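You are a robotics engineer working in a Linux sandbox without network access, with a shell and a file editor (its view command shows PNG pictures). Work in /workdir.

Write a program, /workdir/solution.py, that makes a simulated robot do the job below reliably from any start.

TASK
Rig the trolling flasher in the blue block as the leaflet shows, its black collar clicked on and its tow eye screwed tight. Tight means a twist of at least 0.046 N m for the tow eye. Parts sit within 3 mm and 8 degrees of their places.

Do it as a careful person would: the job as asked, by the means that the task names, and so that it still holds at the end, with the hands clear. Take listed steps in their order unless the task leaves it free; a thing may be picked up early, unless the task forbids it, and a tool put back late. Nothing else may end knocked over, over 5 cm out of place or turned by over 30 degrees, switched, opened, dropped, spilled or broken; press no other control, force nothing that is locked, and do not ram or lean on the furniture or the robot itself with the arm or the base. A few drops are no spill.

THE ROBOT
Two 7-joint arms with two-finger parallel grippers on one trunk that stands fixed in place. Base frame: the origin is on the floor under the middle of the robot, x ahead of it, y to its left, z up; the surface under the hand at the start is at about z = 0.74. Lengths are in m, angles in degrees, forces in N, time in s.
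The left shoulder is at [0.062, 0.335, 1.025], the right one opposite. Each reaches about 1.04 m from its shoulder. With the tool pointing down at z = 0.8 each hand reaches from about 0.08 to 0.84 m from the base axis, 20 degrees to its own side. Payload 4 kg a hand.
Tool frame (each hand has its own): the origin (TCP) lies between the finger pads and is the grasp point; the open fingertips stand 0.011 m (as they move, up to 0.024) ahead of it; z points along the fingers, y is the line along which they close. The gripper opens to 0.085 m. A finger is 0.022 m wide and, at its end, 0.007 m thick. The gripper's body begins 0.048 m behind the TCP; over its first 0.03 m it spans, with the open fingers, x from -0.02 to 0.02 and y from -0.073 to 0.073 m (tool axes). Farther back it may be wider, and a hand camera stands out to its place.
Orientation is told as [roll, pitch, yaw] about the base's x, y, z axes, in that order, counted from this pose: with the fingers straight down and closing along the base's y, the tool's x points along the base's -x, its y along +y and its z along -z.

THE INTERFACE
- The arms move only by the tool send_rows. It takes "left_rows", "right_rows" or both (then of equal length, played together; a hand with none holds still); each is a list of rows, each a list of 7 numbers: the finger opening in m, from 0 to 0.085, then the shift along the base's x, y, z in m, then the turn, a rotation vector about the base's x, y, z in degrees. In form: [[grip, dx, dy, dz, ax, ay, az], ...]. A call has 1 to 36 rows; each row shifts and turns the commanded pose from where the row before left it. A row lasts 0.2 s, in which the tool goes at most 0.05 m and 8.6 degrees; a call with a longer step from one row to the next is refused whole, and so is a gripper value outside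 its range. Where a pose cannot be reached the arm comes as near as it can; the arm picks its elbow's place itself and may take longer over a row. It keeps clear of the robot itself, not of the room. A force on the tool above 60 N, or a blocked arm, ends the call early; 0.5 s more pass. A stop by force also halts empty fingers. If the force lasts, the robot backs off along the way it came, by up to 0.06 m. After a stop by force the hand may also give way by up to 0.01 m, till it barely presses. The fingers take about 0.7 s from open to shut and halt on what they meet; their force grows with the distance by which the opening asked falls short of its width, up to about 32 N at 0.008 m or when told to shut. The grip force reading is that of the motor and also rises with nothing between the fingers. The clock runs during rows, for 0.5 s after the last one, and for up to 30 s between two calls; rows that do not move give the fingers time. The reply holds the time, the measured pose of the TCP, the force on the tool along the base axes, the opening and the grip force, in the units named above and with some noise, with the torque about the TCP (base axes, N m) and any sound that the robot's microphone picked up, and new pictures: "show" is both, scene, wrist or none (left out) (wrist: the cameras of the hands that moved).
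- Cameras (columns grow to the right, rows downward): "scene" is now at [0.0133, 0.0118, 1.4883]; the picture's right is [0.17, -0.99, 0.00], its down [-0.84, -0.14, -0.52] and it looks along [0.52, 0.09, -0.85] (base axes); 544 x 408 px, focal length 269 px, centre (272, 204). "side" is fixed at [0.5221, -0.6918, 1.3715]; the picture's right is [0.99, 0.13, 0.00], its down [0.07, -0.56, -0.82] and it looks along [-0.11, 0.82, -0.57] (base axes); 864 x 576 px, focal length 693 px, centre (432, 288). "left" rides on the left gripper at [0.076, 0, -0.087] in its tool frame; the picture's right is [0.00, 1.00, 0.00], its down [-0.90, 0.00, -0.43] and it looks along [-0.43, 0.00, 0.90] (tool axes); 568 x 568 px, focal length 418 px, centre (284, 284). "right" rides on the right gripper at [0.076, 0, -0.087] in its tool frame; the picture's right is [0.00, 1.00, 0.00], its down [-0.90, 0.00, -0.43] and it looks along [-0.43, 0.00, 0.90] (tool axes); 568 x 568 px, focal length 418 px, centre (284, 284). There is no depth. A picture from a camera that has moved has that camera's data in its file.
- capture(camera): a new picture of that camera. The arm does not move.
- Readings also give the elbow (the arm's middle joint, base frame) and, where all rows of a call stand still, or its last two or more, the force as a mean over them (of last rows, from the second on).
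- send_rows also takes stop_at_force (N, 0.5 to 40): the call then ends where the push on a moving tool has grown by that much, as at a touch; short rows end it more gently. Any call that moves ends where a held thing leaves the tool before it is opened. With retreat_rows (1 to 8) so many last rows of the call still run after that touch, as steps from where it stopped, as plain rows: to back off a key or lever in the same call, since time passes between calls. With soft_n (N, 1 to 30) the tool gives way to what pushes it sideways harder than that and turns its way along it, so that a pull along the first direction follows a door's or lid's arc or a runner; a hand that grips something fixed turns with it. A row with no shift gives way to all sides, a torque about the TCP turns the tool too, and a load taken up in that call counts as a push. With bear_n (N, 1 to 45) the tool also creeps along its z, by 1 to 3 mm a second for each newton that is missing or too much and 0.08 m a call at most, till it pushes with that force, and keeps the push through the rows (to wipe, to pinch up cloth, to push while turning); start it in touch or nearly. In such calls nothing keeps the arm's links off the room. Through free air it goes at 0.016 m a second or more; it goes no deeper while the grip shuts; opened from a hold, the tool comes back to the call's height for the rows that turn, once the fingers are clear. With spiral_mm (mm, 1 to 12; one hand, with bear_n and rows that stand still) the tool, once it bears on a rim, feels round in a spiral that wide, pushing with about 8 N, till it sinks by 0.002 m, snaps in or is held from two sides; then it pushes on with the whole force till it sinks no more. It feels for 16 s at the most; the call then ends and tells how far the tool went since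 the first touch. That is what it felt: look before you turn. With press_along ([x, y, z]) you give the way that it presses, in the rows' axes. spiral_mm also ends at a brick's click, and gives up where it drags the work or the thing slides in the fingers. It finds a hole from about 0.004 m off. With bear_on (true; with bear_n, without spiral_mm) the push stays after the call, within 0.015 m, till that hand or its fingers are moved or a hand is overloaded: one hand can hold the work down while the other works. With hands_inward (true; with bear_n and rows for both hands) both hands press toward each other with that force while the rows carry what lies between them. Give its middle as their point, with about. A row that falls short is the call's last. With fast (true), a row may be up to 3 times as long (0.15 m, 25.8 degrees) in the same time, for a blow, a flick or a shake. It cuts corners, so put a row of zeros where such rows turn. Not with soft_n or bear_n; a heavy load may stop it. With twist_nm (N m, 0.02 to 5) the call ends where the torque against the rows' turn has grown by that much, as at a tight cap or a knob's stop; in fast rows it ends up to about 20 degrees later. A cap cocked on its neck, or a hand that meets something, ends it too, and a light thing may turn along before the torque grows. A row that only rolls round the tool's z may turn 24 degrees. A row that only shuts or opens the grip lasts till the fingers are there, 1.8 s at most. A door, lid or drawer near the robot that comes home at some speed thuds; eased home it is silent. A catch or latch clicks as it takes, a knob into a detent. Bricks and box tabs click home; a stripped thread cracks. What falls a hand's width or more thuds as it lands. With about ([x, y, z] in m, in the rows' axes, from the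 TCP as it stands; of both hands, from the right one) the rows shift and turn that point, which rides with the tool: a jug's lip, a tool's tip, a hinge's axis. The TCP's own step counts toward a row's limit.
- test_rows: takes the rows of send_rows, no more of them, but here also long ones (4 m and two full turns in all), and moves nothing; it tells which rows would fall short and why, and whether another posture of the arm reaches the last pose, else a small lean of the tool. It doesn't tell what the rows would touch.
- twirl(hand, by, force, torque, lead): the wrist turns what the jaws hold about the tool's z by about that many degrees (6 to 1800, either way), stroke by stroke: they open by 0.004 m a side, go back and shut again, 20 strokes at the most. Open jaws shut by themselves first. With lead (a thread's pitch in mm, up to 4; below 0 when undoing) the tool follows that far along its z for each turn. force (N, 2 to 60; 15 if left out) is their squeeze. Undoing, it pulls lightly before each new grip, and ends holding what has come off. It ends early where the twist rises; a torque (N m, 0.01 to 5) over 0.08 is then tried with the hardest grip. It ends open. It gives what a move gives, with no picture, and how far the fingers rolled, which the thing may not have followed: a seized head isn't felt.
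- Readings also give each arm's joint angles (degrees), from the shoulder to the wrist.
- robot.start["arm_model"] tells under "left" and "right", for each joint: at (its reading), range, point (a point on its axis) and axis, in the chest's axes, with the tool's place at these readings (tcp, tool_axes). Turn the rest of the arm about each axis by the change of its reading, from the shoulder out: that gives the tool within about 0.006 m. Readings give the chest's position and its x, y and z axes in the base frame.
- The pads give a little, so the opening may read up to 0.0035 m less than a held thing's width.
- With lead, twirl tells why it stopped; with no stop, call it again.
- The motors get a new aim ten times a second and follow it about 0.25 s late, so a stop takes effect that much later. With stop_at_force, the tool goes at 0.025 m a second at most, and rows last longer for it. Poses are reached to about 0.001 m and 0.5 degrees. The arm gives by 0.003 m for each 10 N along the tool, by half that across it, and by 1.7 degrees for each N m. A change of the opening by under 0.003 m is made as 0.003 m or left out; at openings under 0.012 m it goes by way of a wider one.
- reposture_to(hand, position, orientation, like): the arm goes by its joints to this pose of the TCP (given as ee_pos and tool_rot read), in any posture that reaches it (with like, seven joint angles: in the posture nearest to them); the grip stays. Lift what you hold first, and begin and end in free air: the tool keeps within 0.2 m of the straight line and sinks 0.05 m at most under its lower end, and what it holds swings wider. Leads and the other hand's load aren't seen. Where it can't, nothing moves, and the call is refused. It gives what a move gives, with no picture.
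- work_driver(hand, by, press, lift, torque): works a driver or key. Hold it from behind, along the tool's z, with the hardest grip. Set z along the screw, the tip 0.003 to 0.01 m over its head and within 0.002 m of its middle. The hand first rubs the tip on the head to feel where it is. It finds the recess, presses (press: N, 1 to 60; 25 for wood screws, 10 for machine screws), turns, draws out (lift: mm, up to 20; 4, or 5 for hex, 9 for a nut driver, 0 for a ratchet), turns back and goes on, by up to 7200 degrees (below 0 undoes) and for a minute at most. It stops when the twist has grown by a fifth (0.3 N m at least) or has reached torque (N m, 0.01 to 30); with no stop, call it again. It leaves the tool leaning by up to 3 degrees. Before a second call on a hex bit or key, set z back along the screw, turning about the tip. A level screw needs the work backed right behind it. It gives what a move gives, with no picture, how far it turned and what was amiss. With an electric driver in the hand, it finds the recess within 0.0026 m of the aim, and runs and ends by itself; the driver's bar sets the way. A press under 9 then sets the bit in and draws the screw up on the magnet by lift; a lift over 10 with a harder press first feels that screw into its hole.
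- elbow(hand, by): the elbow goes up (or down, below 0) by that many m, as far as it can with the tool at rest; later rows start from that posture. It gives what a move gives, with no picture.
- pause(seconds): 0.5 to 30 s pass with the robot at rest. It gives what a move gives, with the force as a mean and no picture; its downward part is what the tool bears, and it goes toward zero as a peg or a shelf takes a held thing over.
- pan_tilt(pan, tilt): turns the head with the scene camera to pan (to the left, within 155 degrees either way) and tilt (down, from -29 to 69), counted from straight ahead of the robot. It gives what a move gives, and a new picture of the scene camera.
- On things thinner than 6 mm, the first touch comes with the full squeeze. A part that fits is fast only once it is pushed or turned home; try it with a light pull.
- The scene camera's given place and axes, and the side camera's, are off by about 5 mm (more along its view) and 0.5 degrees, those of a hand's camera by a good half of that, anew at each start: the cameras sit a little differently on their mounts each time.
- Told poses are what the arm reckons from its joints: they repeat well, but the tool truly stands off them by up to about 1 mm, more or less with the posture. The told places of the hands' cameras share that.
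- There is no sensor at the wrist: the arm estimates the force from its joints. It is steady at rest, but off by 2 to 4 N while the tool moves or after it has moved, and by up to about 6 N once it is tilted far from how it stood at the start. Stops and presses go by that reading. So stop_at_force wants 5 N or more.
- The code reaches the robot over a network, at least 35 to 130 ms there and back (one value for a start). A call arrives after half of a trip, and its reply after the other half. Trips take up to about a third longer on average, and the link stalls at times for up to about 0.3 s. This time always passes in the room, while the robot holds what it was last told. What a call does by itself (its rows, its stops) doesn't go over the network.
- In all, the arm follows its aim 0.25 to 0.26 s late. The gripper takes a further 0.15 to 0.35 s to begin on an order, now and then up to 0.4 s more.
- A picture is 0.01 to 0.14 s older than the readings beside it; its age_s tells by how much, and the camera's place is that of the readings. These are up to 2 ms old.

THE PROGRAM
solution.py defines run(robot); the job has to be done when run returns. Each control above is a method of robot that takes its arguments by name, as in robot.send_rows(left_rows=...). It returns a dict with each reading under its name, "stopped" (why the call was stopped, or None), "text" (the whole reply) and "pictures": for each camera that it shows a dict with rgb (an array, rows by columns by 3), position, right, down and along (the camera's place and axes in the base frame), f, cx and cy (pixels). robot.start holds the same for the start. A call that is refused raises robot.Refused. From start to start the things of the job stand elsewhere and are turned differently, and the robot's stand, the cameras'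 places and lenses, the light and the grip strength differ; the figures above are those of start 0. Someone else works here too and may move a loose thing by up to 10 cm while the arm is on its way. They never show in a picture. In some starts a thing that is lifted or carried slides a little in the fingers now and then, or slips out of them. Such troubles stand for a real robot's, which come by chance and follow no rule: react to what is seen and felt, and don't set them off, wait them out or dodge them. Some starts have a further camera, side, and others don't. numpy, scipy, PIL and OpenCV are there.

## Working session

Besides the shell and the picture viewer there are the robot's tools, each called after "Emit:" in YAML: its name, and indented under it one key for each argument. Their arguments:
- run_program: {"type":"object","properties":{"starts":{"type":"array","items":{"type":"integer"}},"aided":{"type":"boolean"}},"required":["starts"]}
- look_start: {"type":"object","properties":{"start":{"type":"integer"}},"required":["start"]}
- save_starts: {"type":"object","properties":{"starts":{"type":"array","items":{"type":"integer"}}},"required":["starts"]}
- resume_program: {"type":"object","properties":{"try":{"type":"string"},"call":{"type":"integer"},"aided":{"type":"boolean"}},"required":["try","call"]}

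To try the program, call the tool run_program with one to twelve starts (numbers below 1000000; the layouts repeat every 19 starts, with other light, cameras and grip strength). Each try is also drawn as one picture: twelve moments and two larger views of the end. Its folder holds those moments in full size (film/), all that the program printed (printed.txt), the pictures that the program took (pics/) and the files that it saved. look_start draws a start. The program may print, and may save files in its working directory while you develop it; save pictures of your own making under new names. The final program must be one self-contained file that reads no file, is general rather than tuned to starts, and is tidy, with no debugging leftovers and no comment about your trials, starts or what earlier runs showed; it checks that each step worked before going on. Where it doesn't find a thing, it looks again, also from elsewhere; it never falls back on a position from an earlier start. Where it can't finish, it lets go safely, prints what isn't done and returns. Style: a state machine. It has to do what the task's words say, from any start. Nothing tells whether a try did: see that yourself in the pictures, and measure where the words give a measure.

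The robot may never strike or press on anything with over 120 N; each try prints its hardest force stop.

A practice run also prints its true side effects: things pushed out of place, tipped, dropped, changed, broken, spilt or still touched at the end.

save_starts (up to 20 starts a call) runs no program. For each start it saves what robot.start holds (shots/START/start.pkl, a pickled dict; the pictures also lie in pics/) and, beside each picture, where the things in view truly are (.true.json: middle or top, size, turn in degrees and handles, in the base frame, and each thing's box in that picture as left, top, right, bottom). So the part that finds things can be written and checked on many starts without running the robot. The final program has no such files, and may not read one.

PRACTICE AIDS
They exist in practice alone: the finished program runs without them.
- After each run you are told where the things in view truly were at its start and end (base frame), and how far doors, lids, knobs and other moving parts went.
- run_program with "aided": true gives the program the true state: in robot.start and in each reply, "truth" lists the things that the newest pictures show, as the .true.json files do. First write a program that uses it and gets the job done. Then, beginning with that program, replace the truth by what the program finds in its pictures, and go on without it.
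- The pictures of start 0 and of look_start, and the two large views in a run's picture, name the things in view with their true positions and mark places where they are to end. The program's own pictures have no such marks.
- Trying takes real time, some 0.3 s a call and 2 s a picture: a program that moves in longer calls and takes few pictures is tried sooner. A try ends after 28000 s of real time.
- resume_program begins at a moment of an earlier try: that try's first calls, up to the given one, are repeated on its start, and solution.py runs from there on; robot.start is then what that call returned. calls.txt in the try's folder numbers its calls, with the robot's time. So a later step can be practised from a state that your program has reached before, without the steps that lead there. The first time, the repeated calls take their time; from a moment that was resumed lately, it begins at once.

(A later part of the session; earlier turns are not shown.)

Emit:
run_program:
  starts: [31,32,33,34,35,36,37,38,39,40,41,42]
  aided: true

```text
start 31: the program ran to its end; ended at 1063 s after 336 calls; force stops 0; side effects: none; picture: runs/020_start31/film.png
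truly, at the start (base frame, m): keel weight middle [0.566, 0.413, 0.766], turned 47.0 degrees; green rig bead middle [0.408, 0.301, 0.763], turned 24.0 degrees; star bush middle [0.306, 0.334, 0.767], turned -34.0 degrees; disc star middle [0.49, 0.35, 0.779], turned -90.0 degrees; red rig bead middle [0.511, 0.435, 0.763], turned -141.0 degrees; leaf carrier middle [0.331, 0.427, 0.775], turned 113.0 degrees; core tube middle [0.525, -0.065, 0.783], turned -90.0 degrees; rotor leaf middle [0.511, -0.125, 0.804], turned 0.0 degrees; rotor leaf middle [0.511, -0.17, 0.804], turned 0.0 degrees; rotor leaf middle [0.511, -0.215, 0.804], turned 0.0 degrees; rotor leaf middle [0.511, -0.26, 0.804], turned 0.0 degrees; leaf hood middle [0.424, -0.276, 0.767], turned 106.0 degrees; red rig bead middle [0.558, 0.057, 0.763], turned 2.0 degrees; nose cone middle [0.34, -0.16, 0.766], turned -90.0 degrees; green rig bead middle [0.407, -0.135, 0.763], turned -104.0 degrees; flasher shaft middle [0.4, 0.074, 0.772], turned 0.0 degrees
truly, at the end (base frame, m): keel weight middle [0.474, 0.06, 0.795], turned 12.0 degrees; green rig bead middle [0.408, 0.301, 0.763], turned 24.0 degrees; star bush middle [0.475, 0.06, 0.822], turned -48.0 degrees; disc star middle [0.474, 0.059, 0.821], turned -93.0 degrees; red rig bead middle [0.511, 0.435, 0.763], turned -141.0 degrees; leaf carrier middle [0.331, 0.427, 0.775], turned 113.0 degrees; core tube middle [0.525, -0.065, 0.783], turned -90.0 degrees; rotor leaf middle [0.509, -0.124, 0.804], turned 1.0 degrees; rotor leaf middle [0.511, -0.17, 0.804], turned 0.0 degrees; rotor leaf middle [0.511, -0.215, 0.804], turned 0.0 degrees; rotor leaf middle [0.56, -0.109, 0.76], turned -90.0 degrees; leaf hood middle [0.424, -0.276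, 0.767], turned 106.0 degrees; red rig bead middle [0.378, -0.061, 0.763], turned -29.0 degrees; nose cone middle [0.34, -0.16, 0.766], turned -90.0 degrees; green rig bead middle [0.474, 0.06, 0.808], turned -107.0 degrees; flasher shaft middle [0.474, 0.06, 0.873], turned -91.0 degrees
Step 5: the red bead is not between the fingers.
Traceback (most recent call last):
  File "solution.py", line 2253, in run
    try: job.run()
         ~~~~~~~^^
  File "solution.py", line 1447, in run
    state = state()
  File "solution.py", line 2215, in drop
    self.robot.capture(camera='scene')
    ~~~~~~~~~~~~~~~~~~^^^^^^^^^^^^^^^^
  File "solution.py", line 2153, in g
    _T['truth']=r['truth'];pickle.dump((s.n,r['t'],r['truth']),open('truth.log','ab'))
                                            ~^^^^^
KeyError: 't'

start 32: the program ran to its end; ended at 1133 s after 348 calls; force stops 0; side effects: none; picture: runs/020_start32/film.png
truly, at the start (base frame, m): keel weight middle [0.241, -0.06, 0.766], turned 90.0 degrees; green rig bead middle [0.354, 0.208, 0.763], turned -58.0 degrees; star bush middle [0.317, 0.305, 0.767], turned -23.0 degrees; disc star middle [0.44, 0.25, 0.779], turned -90.0 degrees; red rig bead middle [0.279, 0.257, 0.763], turned -71.0 degrees; leaf carrier middle [0.424, 0.107, 0.775], turned -170.0 degrees; core tube middle [0.475, -0.165, 0.783], turned -90.0 degrees; rotor leaf middle [0.461, -0.225, 0.804], turned 0.0 degrees; rotor leaf middle [0.461, -0.27, 0.804], turned 0.0 degrees; rotor leaf middle [0.461, -0.315, 0.804], turned 0.0 degrees; rotor leaf middle [0.461, -0.36, 0.804], turned 0.0 degrees; leaf hood middle [0.378, -0.38, 0.767], turned 101.0 degrees; red rig bead middle [0.522, -0.12, 0.763], turned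 -64.0 degrees; nose cone middle [0.29, -0.26, 0.765], turned -90.0 degrees; green rig bead middle [0.503, -0.076, 0.763], turned 164.0 degrees; flasher shaft middle [0.35, -0.026, 0.772], turned 0.0 degrees
truly, at the end (base frame, m): keel weight middle [0.425, -0.04, 0.795], turned 3.0 degrees; green rig bead middle [0.354, 0.208, 0.763], turned -58.0 degrees; star bush middle [0.424, -0.04, 0.822], turned -27.0 degrees; disc star middle [0.424, -0.04, 0.821], turned -94.0 degrees; red rig bead middle [0.279, 0.257, 0.763], turned -71.0 degrees; leaf carrier middle [0.424, 0.107, 0.775], turned -170.0 degrees; core tube middle [0.475, -0.165, 0.783], turned -90.0 degrees; rotor leaf middle [0.461, -0.225, 0.804], turned 0.0 degrees; rotor leaf middle [0.46, -0.27, 0.804], turned 0.0 degrees; rotor leaf middle [0.485, -0.144, 0.773], turned -180.0 degrees; rotor leaf middle [0.461, -0.36, 0.804], turned 0.0 degrees; leaf hood middle [0.378, -0.38, 0.767], turned 101.0 degrees; red rig bead middle [0.522, -0.12, 0.763], turned -64.0 degrees; nose cone middle [0.29, -0.26, 0.766], turned -90.0 degrees; green rig bead middle [0.425, -0.04, 0.808], turned 176.0 degrees; flasher shaft middle [0.424, -0.04, 0.873], turned 89.0 degrees
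Step 2: the keel weight slipped from the fingers.
Step 8: the leaf slipped from the fingers.
Traceback (most recent call last):
  File "solution.py", line 2253, in run
    try: job.run()
         ~~~~~~~^^
  File "solution.py", line 1447, in run
    state = state()
  File "solution.py", line 2215, in drop
    self.robot.capture(camera='scene')
    ~~~~~~~~~~~~~~~~~~^^^^^^^^^^^^^^^^
  File "solution.py", line 2153, in g
    _T['truth']=r['truth'];pickle.dump((s.n,r['t'],r['truth']),open('truth.log','ab'))
                                            ~^^^^^
KeyError: 't'

start 33: the program ran to its end; ended at 944 s after 296 calls; force stops 0; side effects: none; picture: runs/020_start33/film.png
truly, at the start (base frame, m): keel weight middle [0.253, -0.231, 0.766], turned 121.0 degrees; green rig bead middle [0.383, -0.007, 0.763], turned 78.0 degrees; star bush middle [0.317, 0.333, 0.75], turned -68.0 degrees; disc star middle [0.44, 0.2, 0.779], turned -90.0 degrees; red rig bead middle [0.371, 0.218, 0.763], turned 6.0 degrees; leaf carrier middle [0.488, 0.071, 0.775], turned 38.0 degrees; core tube middle [0.475, -0.215, 0.783], turned -90.0 degrees; rotor leaf middle [0.461, -0.275, 0.804], turned 0.0 degrees; rotor leaf middle [0.461, -0.32, 0.804], turned 0.0 degrees; rotor leaf middle [0.461, -0.365, 0.804], turned 0.0 degrees; rotor leaf middle [0.461, -0.41, 0.804], turned 0.0 degrees; leaf hood middle [0.251, -0.392, 0.767], turned -112.0 degrees; red rig bead middle [0.499, -0.024, 0.763], turned 148.0 degrees; nose cone middle [0.29, -0.31, 0.765], turned -90.0 degrees; green rig bead middle [0.288, -0.031, 0.763], turned 137.0 degrees; flasher shaft middle [0.35, -0.076, 0.772], turned 0.0 degrees
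truly, at the end (base frame, m): keel weight middle [0.426, -0.091, 0.795], turned 132.0 degrees; green rig bead middle [0.426, -0.09, 0.808], turned 73.0 degrees; star bush middle [0.426, -0.09, 0.822], turned -92.0 degrees; disc star middle [0.426, -0.09, 0.821], turned -92.0 degrees; red rig bead middle [0.371, 0.218, 0.763], turned 6.0 degrees; leaf carrier middle [0.488, 0.071, 0.775], turned 38.0 degrees; core tube middle [0.475, -0.215, 0.783], turned -90.0 degrees; rotor leaf middle [0.461, -0.275, 0.804], turned 0.0 degrees; rotor leaf middle [0.461, -0.32, 0.804], turned 0.0 degrees; rotor leaf middle [0.461, -0.365, 0.804], turned 0.0 degrees; rotor leaf middle [0.562, -0.27, 0.741], turned 153.0 degrees; leaf hood middle [0.251, -0.392, 0.767], turned -112.0 degrees; red rig bead middle [0.292, -0.194, 0.763], turned 135.0 degrees; nose cone middle [0.29, -0.31, 0.766], turned -90.0 degrees; green rig bead middle [0.288, -0.031, 0.763], turned 137.0 degrees; flasher shaft middle [0.426, -0.09, 0.873], turned 88.0 degrees
Traceback (most recent call last):
  File "solution.py", line 2253, in run
    try: job.run()
         ~~~~~~~^^
  File "solution.py", line 1447, in run
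    state = state()
  File "solution.py", line 2215, in drop
    self.robot.capture(camera='scene')
    ~~~~~~~~~~~~~~~~~~^^^^^^^^^^^^^^^^
  File "solution.py", line 2153, in g
    _T['truth']=r['truth'];pickle.dump((s.n,r['t'],r['truth']),open('truth.log','ab'))
                                            ~^^^^^
KeyError: 't'

start 34: the program ran to its end; ended at 899 s after 269 calls; force stops 0; side effects: none; picture: runs/020_start34/film.png
truly, at the start (base frame, m): keel weight middle [0.416, 0.287, 0.766], turned -103.0 degrees; green rig bead middle [0.39, 0.156, 0.763], turned 115.0 degrees; star bush middle [0.49, 0.182, 0.767], turned 59.0 degrees; disc star middle [0.59, 0.2, 0.779], turned -90.0 degrees; red rig bead middle [0.499, 0.073, 0.763], turned 25.0 degrees; leaf carrier middle [0.591, 0.023, 0.775], turned -177.0 degrees; core tube middle [0.625, -0.215, 0.783], turned -90.0 degrees; rotor leaf middle [0.611, -0.275, 0.804], turned 0.0 degrees; rotor leaf middle [0.611, -0.32, 0.804], turned 0.0 degrees; rotor leaf middle [0.611, -0.365, 0.804], turned 0.0 degrees; rotor leaf middle [0.611, -0.41, 0.804], turned 0.0 degrees; leaf hood middle [0.405, -0.151, 0.767], turned 51.0 degrees; red rig bead middle [0.513, -0.311, 0.763], turned 116.0 degrees; nose cone middle [0.44, -0.31, 0.766], turned -90.0 degrees; green rig bead middle [0.663, -0.173, 0.763], turned -137.0 degrees; flasher shaft middle [0.5, -0.076, 0.772], turned 0.0 degrees
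truly, at the end (base frame, m): keel weight middle [0.575, -0.09, 0.795], turned -134.0 degrees; green rig bead middle [0.39, 0.156, 0.763], turned 115.0 degrees; star bush middle [0.575, -0.09, 0.822], turned 43.0 degrees; disc star middle [0.575, -0.091, 0.821], turned -92.0 degrees; red rig bead middle [0.499, 0.073, 0.763], turned 25.0 degrees; leaf carrier middle [0.591, 0.023, 0.775], turned -177.0 degrees; core tube middle [0.625, -0.215, 0.783], turned -90.0 degrees; rotor leaf middle [0.611, -0.275, 0.804], turned 0.0 degrees; rotor leaf middle [0.611, -0.32, 0.804], turned 0.0 degrees; rotor leaf middle [0.611, -0.365, 0.804], turned 0.0 degrees; rotor leaf middle [0.67, -0.259, 0.759], turned -30.0 degrees; leaf hood middle [0.405, -0.151, 0.767], turned 51.0 degrees; red rig bead middle [0.513, -0.311, 0.763], turned 116.0 degrees; nose cone middle [0.44, -0.31, 0.766], turned -90.0 degrees; green rig bead middle [0.575, -0.09, 0.808], turned 171.0 degrees; flasher shaft middle [0.575, -0.09, 0.873], turned 88.0 degrees
Traceback (most recent call last):
  File "solution.py", line 2253, in run
    try: job.run()
         ~~~~~~~^^
  File "solution.py", line 1447, in run
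    state = state()
  File "solution.py", line 2215, in drop
    self.robot.capture(camera='scene')
    ~~~~~~~~~~~~~~~~~~^^^^^^^^^^^^^^^^
  File "solution.py", line 2153, in g
    _T['truth']=r['truth'];pickle.dump((s.n,r['t'],r['truth']),open('truth.log','ab'))
                                            ~^^^^^
KeyError: 't'

start 35: the program ran to its end; ended at 839 s after 239 calls; force stops 0; side effects: none; picture: runs/020_start35/film.png
truly, at the start (base frame, m): keel weight middle [0.249, -0.055, 0.766], turned -79.0 degrees; green rig bead middle [0.228, 0.305, 0.745], turned 165.0 degrees; star bush middle [0.319, 0.203, 0.767], turned 94.0 degrees; disc star middle [0.44, 0.25, 0.779], turned -90.0 degrees; red rig bead middle [0.336, 0.32, 0.763], turned -47.0 degrees; leaf carrier middle [0.455, 0.115, 0.775], turned -90.0 degrees; core tube middle [0.475, -0.165, 0.783], turned -90.0 degrees; rotor leaf middle [0.461, -0.225, 0.804], turned 0.0 degrees; rotor leaf middle [0.461, -0.27, 0.804], turned 0.0 degrees; rotor leaf middle [0.461, -0.315, 0.804], turned 0.0 degrees; rotor leaf middle [0.461, -0.36, 0.804], turned 0.0 degrees; leaf hood middle [0.229, -0.181, 0.765], turned -178.0 degrees; red rig bead middle [0.296, -0.04, 0.763], turned 15.0 degrees; nose cone middle [0.29, -0.26, 0.765], turned -90.0 degrees; green rig bead middle [0.417, -0.267, 0.763], turned -54.0 degrees; flasher shaft middle [0.35, -0.026, 0.772], turned 0.0 degrees
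truly, at the end (base frame, m): keel weight middle [0.426, -0.04, 0.795], turned -109.0 degrees; green rig bead middle [0.228, 0.305, 0.745], turned 165.0 degrees; star bush middle [0.426, -0.041, 0.822], turned 94.0 degrees; disc star middle [0.427, -0.041, 0.821], turned -90.0 degrees; red rig bead middle [0.336, 0.32, 0.763], turned -47.0 degrees; leaf carrier middle [0.455, 0.115, 0.775], turned -90.0 degrees; core tube middle [0.475, -0.165, 0.783], turned -90.0 degrees; rotor leaf middle [0.566, -0.155, 0.751], turned -82.0 degrees; rotor leaf middle [0.461, -0.27, 0.804], turned 0.0 degrees; rotor leaf middle [0.461, -0.315, 0.804], turned 0.0 degrees; rotor leaf middle [0.461, -0.36, 0.804], turned 0.0 degrees; leaf hood middle [0.192, -0.181, 0.749], turned -177.0 degrees; red rig bead middle [0.296, -0.04, 0.763], turned 15.0 degrees; nose cone middle [0.29, -0.26, 0.766], turned -90.0 degrees; green rig bead middle [0.426, -0.041, 0.808], turned -113.0 degrees; flasher shaft middle [0.427, -0.04, 0.873], turned 89.0 degrees
Traceback (most recent call last):
  File "solution.py", line 2253, in run
    try: job.run()
         ~~~~~~~^^
  File "solution.py", line 1447, in run
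    state = state()
  File "solution.py", line 2215, in drop
    self.robot.capture(camera='scene')
    ~~~~~~~~~~~~~~~~~~^^^^^^^^^^^^^^^^
  File "solution.py", line 2153, in g
    _T['truth']=r['truth'];pickle.dump((s.n,r['t'],r['truth']),open('truth.log','ab'))
                                            ~^^^^^
KeyError: 't'

start 36: the program ran to its end; ended at 927 s after 291 calls; force stops 1, the hardest at 60 N; side effects: fl star is still touched; picture: runs/020_start36/film.png
truly, at the start (base frame, m): keel weight middle [0.291, 0.105, 0.766], turned 102.0 degrees; green rig bead middle [0.31, 0.16, 0.763], turned -54.0 degrees; star bush middle [0.29, 0.016, 0.767], turned 121.0 degrees; disc star middle [0.49, 0.3, 0.779], turned -90.0 degrees; red rig bead middle [0.399, 0.346, 0.763], turned 119.0 degrees; leaf carrier middle [0.289, 0.23, 0.775], turned 89.0 degrees; core tube middle [0.525, -0.115, 0.783], turned -90.0 degrees; rotor leaf middle [0.511, -0.175, 0.804], turned 0.0 degrees; rotor leaf middle [0.511, -0.22, 0.804], turned 0.0 degrees; rotor leaf middle [0.511, -0.265, 0.804], turned 0.0 degrees; rotor leaf middle [0.511, -0.31, 0.804], turned 0.0 degrees; leaf hood middle [0.336, -0.326, 0.767], turned -80.0 degrees; red rig bead middle [0.557, -0.221, 0.763], turned 8.0 degrees; nose cone middle [0.34, -0.21, 0.765], turned -90.0 degrees; green rig bead middle [0.562, 0.005, 0.763], turned -148.0 degrees; flasher shaft middle [0.4, 0.024, 0.772], turned 0.0 degrees
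truly, at the end (base frame, m): keel weight middle [0.476, 0.01, 0.795], turned 32.0 degrees; green rig bead middle [0.31, 0.16, 0.763], turned -54.0 degrees; star bush middle [0.477, 0.01, 0.822], turned 77.0 degrees; disc star middle [0.48, 0.329, 1.366], turned 0.0 degrees; red rig bead middle [0.399, 0.346, 0.763], turned 119.0 degrees; leaf carrier middle [0.289, 0.23, 0.775], turned 89.0 degrees; core tube middle [0.525, -0.115, 0.783], turned -90.0 degrees; rotor leaf middle [0.511, -0.175, 0.804], turned 0.0 degrees; rotor leaf middle [0.511, -0.22, 0.804], turned 0.0 degrees; rotor leaf middle [0.511, -0.265, 0.804], turned 0.0 degrees; rotor leaf middle [0.511, -0.31, 0.804], turned 0.0 degrees; leaf hood middle [0.336, -0.326, 0.767], turned -80.0 degrees; red rig bead middle [0.557, -0.221, 0.763], turned 8.0 degrees; nose cone middle [0.34, -0.21, 0.766], turned -90.0 degrees; green rig bead middle [0.476, 0.01, 0.808], turned -173.0 degrees; flasher shaft middle [0.478, 0.01, 0.873], turned -90.0 degrees
Step 2: the keel weight is not to be seen.
Step 2: the keel weight is not to be seen.
Step 2: the keel weight is not to be seen.
Step 5: the left arm finds no way.
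Step 5: the left arm finds no way.
Step 5: the left arm finds no way.
Step 5: the left arm finds no way.
Step 5: the left arm finds no way.
Step 5: the left arm finds no way.
Step 5: the left arm finds no way.
Not done: disc star, collar, red bead, leaf carrier, core tube, leaf, leaf, leaf, leaf, leaf hood, red bead, nose cone, green bead, tow eye.

start 37: the program ran to its end; ended at 888 s after 338 calls; force stops 0; side effects: none; picture: runs/020_start37/film.png
truly, at the start (base frame, m): keel weight middle [0.317, 0.431, 0.766], turned -28.0 degrees; green rig bead middle [0.294, 0.319, 0.763], turned 123.0 degrees; star bush middle [0.348, 0.219, 0.767], turned 19.0 degrees; disc star middle [0.49, 0.35, 0.779], turned -90.0 degrees; red rig bead middle [0.388, 0.353, 0.763], turned -158.0 degrees; leaf carrier middle [0.542, 0.227, 0.775], turned -117.0 degrees; core tube middle [0.525, -0.065, 0.783], turned -90.0 degrees; rotor leaf middle [0.511, -0.125, 0.804], turned 0.0 degrees; rotor leaf middle [0.511, -0.17, 0.804], turned 0.0 degrees; rotor leaf middle [0.511, -0.215, 0.804], turned 0.0 degrees; rotor leaf middle [0.511, -0.26, 0.804], turned 0.0 degrees; leaf hood middle [0.312, -0.271, 0.767], turned 89.0 degrees; red rig bead middle [0.412, -0.063, 0.763], turned -78.0 degrees; nose cone middle [0.34, -0.16, 0.766], turned -90.0 degrees; green rig bead middle [0.471, -0.092, 0.763], turned -45.0 degrees; flasher shaft middle [0.4, 0.074, 0.772], turned 0.0 degrees
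truly, at the end (base frame, m): keel weight middle [0.417, 0.13, 0.767], turned -121.0 degrees; green rig bead middle [0.294, 0.319, 0.763], turned 123.0 degrees; star bush middle [0.389, 0.143, 0.773], turned -51.0 degrees; disc star middle [0.378, 0.148, 0.778], turned -117.0 degrees; red rig bead middle [0.388, 0.353, 0.763], turned -158.0 degrees; leaf carrier middle [0.542, 0.227, 0.775], turned -117.0 degrees; core tube middle [0.525, -0.065, 0.783], turned -90.0 degrees; rotor leaf middle [0.511, -0.125, 0.804], turned 0.0 degrees; rotor leaf middle [0.511, -0.17, 0.804], turned 0.0 degrees; rotor leaf middle [0.511, -0.215, 0.804], turned 0.0 degrees; rotor leaf middle [0.511, -0.26, 0.804], turned 0.0 degrees; leaf hood middle [0.312, -0.271, 0.767], turned 89.0 degrees; red rig bead middle [0.412, -0.063, 0.763], turned -78.0 degrees; nose cone middle [0.34, -0.16, 0.766], turned -90.0 degrees; green rig bead middle [0.405, 0.136, 0.77], turned -124.0 degrees; flasher shaft middle [0.349, 0.162, 0.782], turned -115.0 degrees
Step 7: the tow eye does not sit on the shaft's tip.
Step 7: the shaft's tip is not to be seen.
Step 7: the shaft's tip is not to be seen.
Step 7: the tow eye slipped from the fingers.
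Step 7: the tow eye is not where it was.
Step 7: the tow eye is not where it was.
Step 7: the tow eye is not where it was.
Not done: tow eye, red bead, leaf carrier, core tube, leaf, leaf, leaf, leaf, leaf hood, red bead, nose cone, green bead.

start 38: the program ran to its end; ended at 358 s after 141 calls; force stops 0; side effects: fl star is still touched; picture: runs/020_start38/film.png
truly, at the start (base frame, m): keel weight middle [0.462, 0.298, 0.766], turned -41.0 degrees; green rig bead middle [0.575, 0.446, 0.746], turned -15.0 degrees; star bush middle [0.433, 0.359, 0.767], turned -77.0 degrees; disc star middle [0.54, 0.35, 0.779], turned -90.0 degrees; red rig bead middle [0.397, 0.446, 0.746], turned -178.0 degrees; leaf carrier middle [0.536, 0.213, 0.775], turned -64.0 degrees; core tube middle [0.575, -0.065, 0.783], turned -90.0 degrees; rotor leaf middle [0.561, -0.125, 0.804], turned 0.0 degrees; rotor leaf middle [0.561, -0.17, 0.804], turned 0.0 degrees; rotor leaf middle [0.561, -0.215, 0.804], turned 0.0 degrees; rotor leaf middle [0.561, -0.26, 0.804], turned 0.0 degrees; leaf hood middle [0.34, 0.059, 0.767], turned -125.0 degrees; red rig bead middle [0.416, -0.028, 0.763], turned 78.0 degrees; nose cone middle [0.39, -0.16, 0.766], turned -90.0 degrees; green rig bead middle [0.619, -0.07, 0.763], turned 88.0 degrees; flasher shaft middle [0.45, 0.074, 0.772], turned 0.0 degrees
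truly, at the end (base frame, m): keel weight middle [0.526, 0.06, 0.795], turned -95.0 degrees; star bush middle [0.527, 0.06, 0.822], turned -71.0 degrees; disc star middle [0.48, 0.328, 1.364], turned 0.0 degrees; leaf carrier middle [0.536, 0.213, 0.775], turned -64.0 degrees; core tube middle [0.575, -0.065, 0.783], turned -90.0 degrees; rotor leaf middle [0.561, -0.125, 0.804], turned 0.0 degrees; rotor leaf middle [0.561, -0.17, 0.804], turned 0.0 degrees; rotor leaf middle [0.561, -0.215, 0.804], turned 0.0 degrees; rotor leaf middle [0.561, -0.26, 0.804], turned 0.0 degrees; leaf hood middle [0.34, 0.059, 0.767], turned -125.0 degrees; red rig bead middle [0.416, -0.028, 0.763], turned 78.0 degrees; nose cone middle [0.39, -0.16, 0.766], turned -90.0 degrees; green rig bead middle [0.526, 0.06, 0.808], turned 106.0 degrees; flasher shaft middle [0.527, 0.06, 0.873], turned -90.0 degrees; star collar middle [0.361, 0.366, 0.762], turned -118.0 degrees; tow eye middle [0.603, -0.163, 0.764], turned -115.0 degrees
Step 5: the left arm finds no way.
Step 5: the left arm finds no way.
Step 5: the left arm finds no way.
Step 5: the left arm finds no way.
Step 5: the left arm finds no way.
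Step 5: the left arm finds no way.
Step 5: the left arm finds no way.
Not done: disc star, collar, red bead, leaf carrier, core tube, leaf, leaf, leaf, leaf, leaf hood, red bead, nose cone, green bead, tow eye.

start 39: the program ran to its end; ended at 848 s after 246 calls; force stops 0; side effects: none; picture: runs/020_start39/film.png
truly, at the start (base frame, m): keel weight middle [0.464, 0.27, 0.766], turned 75.0 degrees; green rig bead middle [0.55, 0.4, 0.745], turned 19.0 degrees; star bush middle [0.391, 0.238, 0.767], turned 97.0 degrees; disc star middle [0.54, 0.3, 0.779], turned -90.0 degrees; red rig bead middle [0.358, 0.023, 0.763], turned 0.0 degrees; leaf carrier middle [0.563, 0.12, 0.775], turned -177.0 degrees; core tube middle [0.575, -0.115, 0.783], turned -90.0 degrees; rotor leaf middle [0.561, -0.175, 0.804], turned 0.0 degrees; rotor leaf middle [0.561, -0.22, 0.804], turned 0.0 degrees; rotor leaf middle [0.561, -0.265, 0.804], turned 0.0 degrees; rotor leaf middle [0.561, -0.31, 0.804], turned 0.0 degrees; leaf hood middle [0.423, -0.33, 0.767], turned -134.0 degrees; red rig bead middle [0.648, -0.238, 0.745], turned -165.0 degrees; nose cone middle [0.39, -0.21, 0.766], turned -90.0 degrees; green rig bead middle [0.406, -0.022, 0.763], turned -86.0 degrees; flasher shaft middle [0.45, 0.024, 0.772], turned 0.0 degrees
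truly, at the end (base frame, m): keel weight middle [0.524, 0.01, 0.795], turned 76.0 degrees; green rig bead middle [0.55, 0.4, 0.745], turned 19.0 degrees; star bush middle [0.524, 0.01, 0.822], turned 38.0 degrees; disc star middle [0.524, 0.01, 0.821], turned -1.0 degrees; red rig bead middle [0.358, 0.023, 0.763], turned 0.0 degrees; leaf carrier middle [0.563, 0.12, 0.775], turned -177.0 degrees; core tube middle [0.576, -0.114, 0.784], turned -89.0 degrees; rotor leaf middle [0.557, -0.118, 0.797], turned -3.0 degrees; rotor leaf middle [0.561, -0.22, 0.804], turned 0.0 degrees; rotor leaf middle [0.561, -0.265, 0.804], turned 0.0 degrees; rotor leaf middle [0.561, -0.31, 0.804], turned 0.0 degrees; leaf hood middle [0.423, -0.33, 0.767], turned -134.0 degrees; red rig bead middle [0.648, -0.238, 0.745], turned -165.0 degrees; nose cone middle [0.39, -0.21, 0.766], turned -90.0 degrees; green rig bead middle [0.524, 0.01, 0.808], turned -104.0 degrees; flasher shaft middle [0.523, 0.01, 0.873], turned -91.0 degrees
Traceback (most recent call last):
  File "solution.py", line 2253, in run
    try: job.run()
         ~~~~~~~^^
  File "solution.py", line 1447, in run
    state = state()
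  File "solution.py", line 2215, in drop
    self.robot.capture(camera='scene')
    ~~~~~~~~~~~~~~~~~~^^^^^^^^^^^^^^^^
  File "solution.py", line 2153, in g
    _T['truth']=r['truth'];pickle.dump((s.n,r['t'],r['truth']),open('truth.log','ab'))
                                            ~^^^^^
KeyError: 't'

start 40: the program ran to its end; ended at 773 s after 244 calls; force stops 0; side effects: none; picture: runs/020_start40/film.png
truly, at the start (base frame, m): keel weight middle [0.449, 0.114, 0.766], turned 41.0 degrees; green rig bead middle [0.531, 0.05, 0.763], turned -44.0 degrees; star bush middle [0.337, -0.052, 0.767], turned -133.0 degrees; disc star middle [0.54, 0.25, 0.779], turned -90.0 degrees; red rig bead middle [0.322, 0.111, 0.745], turned -58.0 degrees; leaf carrier middle [0.395, 0.32, 0.775], turned -103.0 degrees; core tube middle [0.575, -0.165, 0.783], turned -90.0 degrees; rotor leaf middle [0.561, -0.225, 0.804], turned 0.0 degrees; rotor leaf middle [0.561, -0.27, 0.804], turned 0.0 degrees; rotor leaf middle [0.561, -0.315, 0.804], turned 0.0 degrees; rotor leaf middle [0.561, -0.36, 0.804], turned 0.0 degrees; leaf hood middle [0.376, -0.328, 0.767], turned 177.0 degrees; red rig bead middle [0.418, -0.03, 0.763], turned -165.0 degrees; nose cone middle [0.39, -0.26, 0.766], turned -90.0 degrees; green rig bead middle [0.406, -0.135, 0.763], turned 108.0 degrees; flasher shaft middle [0.45, -0.026, 0.772], turned 0.0 degrees
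truly, at the end (base frame, m): keel weight middle [0.526, -0.04, 0.795], turned 21.0 degrees; green rig bead middle [0.525, -0.04, 0.808], turned -45.0 degrees; star bush middle [0.525, -0.04, 0.822], turned -108.0 degrees; disc star middle [0.525, -0.039, 0.821], turned -90.0 degrees; red rig bead middle [0.322, 0.111, 0.745], turned -58.0 degrees; leaf carrier middle [0.395, 0.32, 0.775], turned -103.0 degrees; core tube middle [0.575, -0.165, 0.783], turned -90.0 degrees; rotor leaf middle [0.631, -0.167, 0.759], turned 98.0 degrees; rotor leaf middle [0.561, -0.27, 0.804], turned 0.0 degrees; rotor leaf middle [0.561, -0.315, 0.804], turned 0.0 degrees; rotor leaf middle [0.561, -0.36, 0.804], turned 0.0 degrees; leaf hood middle [0.376, -0.328, 0.767], turned 177.0 degrees; red rig bead middle [0.418, -0.03, 0.763], turned -165.0 degrees; nose cone middle [0.39, -0.26, 0.766], turned -90.0 degrees; green rig bead middle [0.406, -0.135, 0.763], turned 108.0 degrees; flasher shaft middle [0.526, -0.04, 0.873], turned 90.0 degrees
Traceback (most recent call last):
  File "solution.py", line 2253, in run
    try: job.run()
         ~~~~~~~^^
  File "solution.py", line 1447, in run
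    state = state()
  File "solution.py", line 2215, in drop
    self.robot.capture(camera='scene')
    ~~~~~~~~~~~~~~~~~~^^^^^^^^^^^^^^^^
  File "solution.py", line 2153, in g
    _T['truth']=r['truth'];pickle.dump((s.n,r['t'],r['truth']),open('truth.log','ab'))
                                            ~^^^^^
KeyError: 't'

start 41: the program ran to its end; ended at 916 s after 298 calls; force stops 0; side effects: none; picture: runs/020_start41/film.png
truly, at the start (base frame, m): keel weight middle [0.368, 0.255, 0.766], turned -40.0 degrees; green rig bead middle [0.46, 0.118, 0.763], turned 136.0 degrees; star bush middle [0.382, 0.058, 0.767], turned 158.0 degrees; disc star middle [0.54, 0.2, 0.779], turned -90.0 degrees; red rig bead middle [0.351, 0.22, 0.763], turned 151.0 degrees; leaf carrier middle [0.315, -0.085, 0.769], turned -12.0 degrees; core tube middle [0.575, -0.215, 0.783], turned -90.0 degrees; rotor leaf middle [0.561, -0.275, 0.804], turned 0.0 degrees; rotor leaf middle [0.561, -0.32, 0.804], turned 0.0 degrees; rotor leaf middle [0.561, -0.365, 0.804], turned 0.0 degrees; rotor leaf middle [0.561, -0.41, 0.804], turned 0.0 degrees; leaf hood middle [0.354, -0.441, 0.767], turned 40.0 degrees; red rig bead middle [0.459, -0.227, 0.763], turned 17.0 degrees; nose cone middle [0.39, -0.31, 0.766], turned -90.0 degrees; green rig bead middle [0.646, -0.203, 0.745], turned 43.0 degrees; flasher shaft middle [0.45, -0.076, 0.772], turned 0.0 degrees
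truly, at the end (base frame, m): keel weight middle [0.525, -0.09, 0.795], turned -43.0 degrees; green rig bead middle [0.46, 0.118, 0.763], turned 136.0 degrees; star bush middle [0.525, -0.09, 0.822], turned 135.0 degrees; disc star middle [0.525, -0.09, 0.821], turned -3.0 degrees; red rig bead middle [0.351, 0.22, 0.763], turned 151.0 degrees; leaf carrier middle [0.314, -0.085, 0.768], turned -12.0 degrees; core tube middle [0.575, -0.215, 0.783], turned -90.0 degrees; rotor leaf middle [0.561, -0.275, 0.804], turned 0.0 degrees; rotor leaf middle [0.561, -0.32, 0.804], turned 0.0 degrees; rotor leaf middle [0.561, -0.365, 0.804], turned 0.0 degrees; rotor leaf middle [0.56, -0.41, 0.804], turned 0.0 degrees; leaf hood middle [0.354, -0.441, 0.767], turned 40.0 degrees; red rig bead middle [0.459, -0.227, 0.763], turned 17.0 degrees; nose cone middle [0.39, -0.31, 0.766], turned -90.0 degrees; green rig bead middle [0.525, -0.09, 0.808], turned 2.0 degrees; flasher shaft middle [0.525, -0.09, 0.873], turned 87.0 degrees
Traceback (most recent call last):
  File "solution.py", line 2253, in run
    try: job.run()
         ~~~~~~~^^
  File "solution.py", line 1447, in run
    state = state()
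  File "solution.py", line 2215, in drop
    self.robot.capture(camera='scene')
    ~~~~~~~~~~~~~~~~~~^^^^^^^^^^^^^^^^
  File "solution.py", line 2153, in g
    _T['truth']=r['truth'];pickle.dump((s.n,r['t'],r['truth']),open('truth.log','ab'))
                                            ~^^^^^
KeyError: 't'

start 42: the program ran to its end; ended at 804 s after 250 calls; force stops 0; side effects: none; picture: runs/020_start42/film.png
truly, at the start (base frame, m): keel weight middle [0.264, 0.26, 0.766], turned 13.0 degrees; green rig bead middle [0.304, 0.158, 0.763], turned -151.0 degrees; star bush middle [0.244, 0.011, 0.767], turned 142.0 degrees; disc star middle [0.44, 0.2, 0.779], turned -90.0 degrees; red rig bead middle [0.228, -0.149, 0.745], turned -116.0 degrees; leaf carrier middle [0.471, 0.019, 0.775], turned -159.0 degrees; core tube middle [0.475, -0.215, 0.783], turned -90.0 degrees; rotor leaf middle [0.461, -0.275, 0.804], turned 0.0 degrees; rotor leaf middle [0.461, -0.32, 0.804], turned 0.0 degrees; rotor leaf middle [0.461, -0.365, 0.804], turned 0.0 degrees; rotor leaf middle [0.461, -0.41, 0.804], turned 0.0 degrees; leaf hood middle [0.349, -0.392, 0.767], turned 46.0 degrees; red rig bead middle [0.265, -0.106, 0.763], turned -90.0 degrees; nose cone middle [0.29, -0.31, 0.766], turned -90.0 degrees; green rig bead middle [0.508, -0.158, 0.763], turned 57.0 degrees; flasher shaft middle [0.35, -0.076, 0.772], turned 0.0 degrees
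truly, at the end (base frame, m): keel weight middle [0.425, -0.09, 0.795], turned 12.0 degrees; green rig bead middle [0.304, 0.158, 0.763], turned -151.0 degrees; star bush middle [0.425, -0.09, 0.822], turned -173.0 degrees; disc star middle [0.425, -0.091, 0.821], turned -92.0 degrees; red rig bead middle [0.228, -0.149, 0.745], turned -116.0 degrees; leaf carrier middle [0.471, 0.019, 0.775], turned -159.0 degrees; core tube middle [0.475, -0.215, 0.783], turned -90.0 degrees; rotor leaf middle [0.461, -0.275, 0.804], turned 0.0 degrees; rotor leaf middle [0.461, -0.32, 0.804], turned 0.0 degrees; rotor leaf middle [0.461, -0.365, 0.804], turned 0.0 degrees; rotor leaf middle [0.461, -0.411, 0.804], turned 0.0 degrees; leaf hood middle [0.349, -0.392, 0.767], turned 46.0 degrees; red rig bead middle [0.265, -0.106, 0.763], turned -90.0 degrees; nose cone middle [0.29, -0.31, 0.766], turned -90.0 degrees; green rig bead middle [0.425, -0.09, 0.808], turned 58.0 degrees; flasher shaft middle [0.425, -0.09, 0.873], turned 89.0 degrees
Traceback (most recent call last):
  File "solution.py", line 2253, in run
    try: job.run()
         ~~~~~~~^^
  File "solution.py", line 1447, in run
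    state = state()
  File "solution.py", line 2215, in drop
    self.robot.capture(camera='scene')
    ~~~~~~~~~~~~~~~~~~^^^^^^^^^^^^^^^^
  File "solution.py", line 2153, in g
    _T['truth']=r['truth'];pickle.dump((s.n,r['t'],r['truth']),open('truth.log','ab'))
                                            ~^^^^^
KeyError: 't'
```

```bash
cd /workdir && wc -l src/* && ls runs | tail -15 && cat /tmp/surv.txt | tail -60
```

```text
   124 src/a_geom.py
   329 src/b_arm.py
   322 src/c_shapes.py
   162 src/d_world.py
   226 src/e2_survey.py
   175 src/e_motion.py
    80 src/f_grasp.py
   680 src/g_job.py
  2098 total
019_start28
019_start29
019_start30
020_start31
020_start32
020_start33
020_start34
020_start35
020_start36
020_start37
020_start38
020_start39
020_start40
020_start41
020_start42
== 0 True 41 0.57 0.71 0.85 0.77 0.74 0.67 0.84 0.83 0.75 0.72 0.83 0.79 0.76 0.81 0.70 0.69 0.59 0.63 0.80 0.81 | 0.00 0.00 0.00 0.49 0.08 0.23 0.14 0.21 0.24 0.15 0.12 0.14 0.30
```

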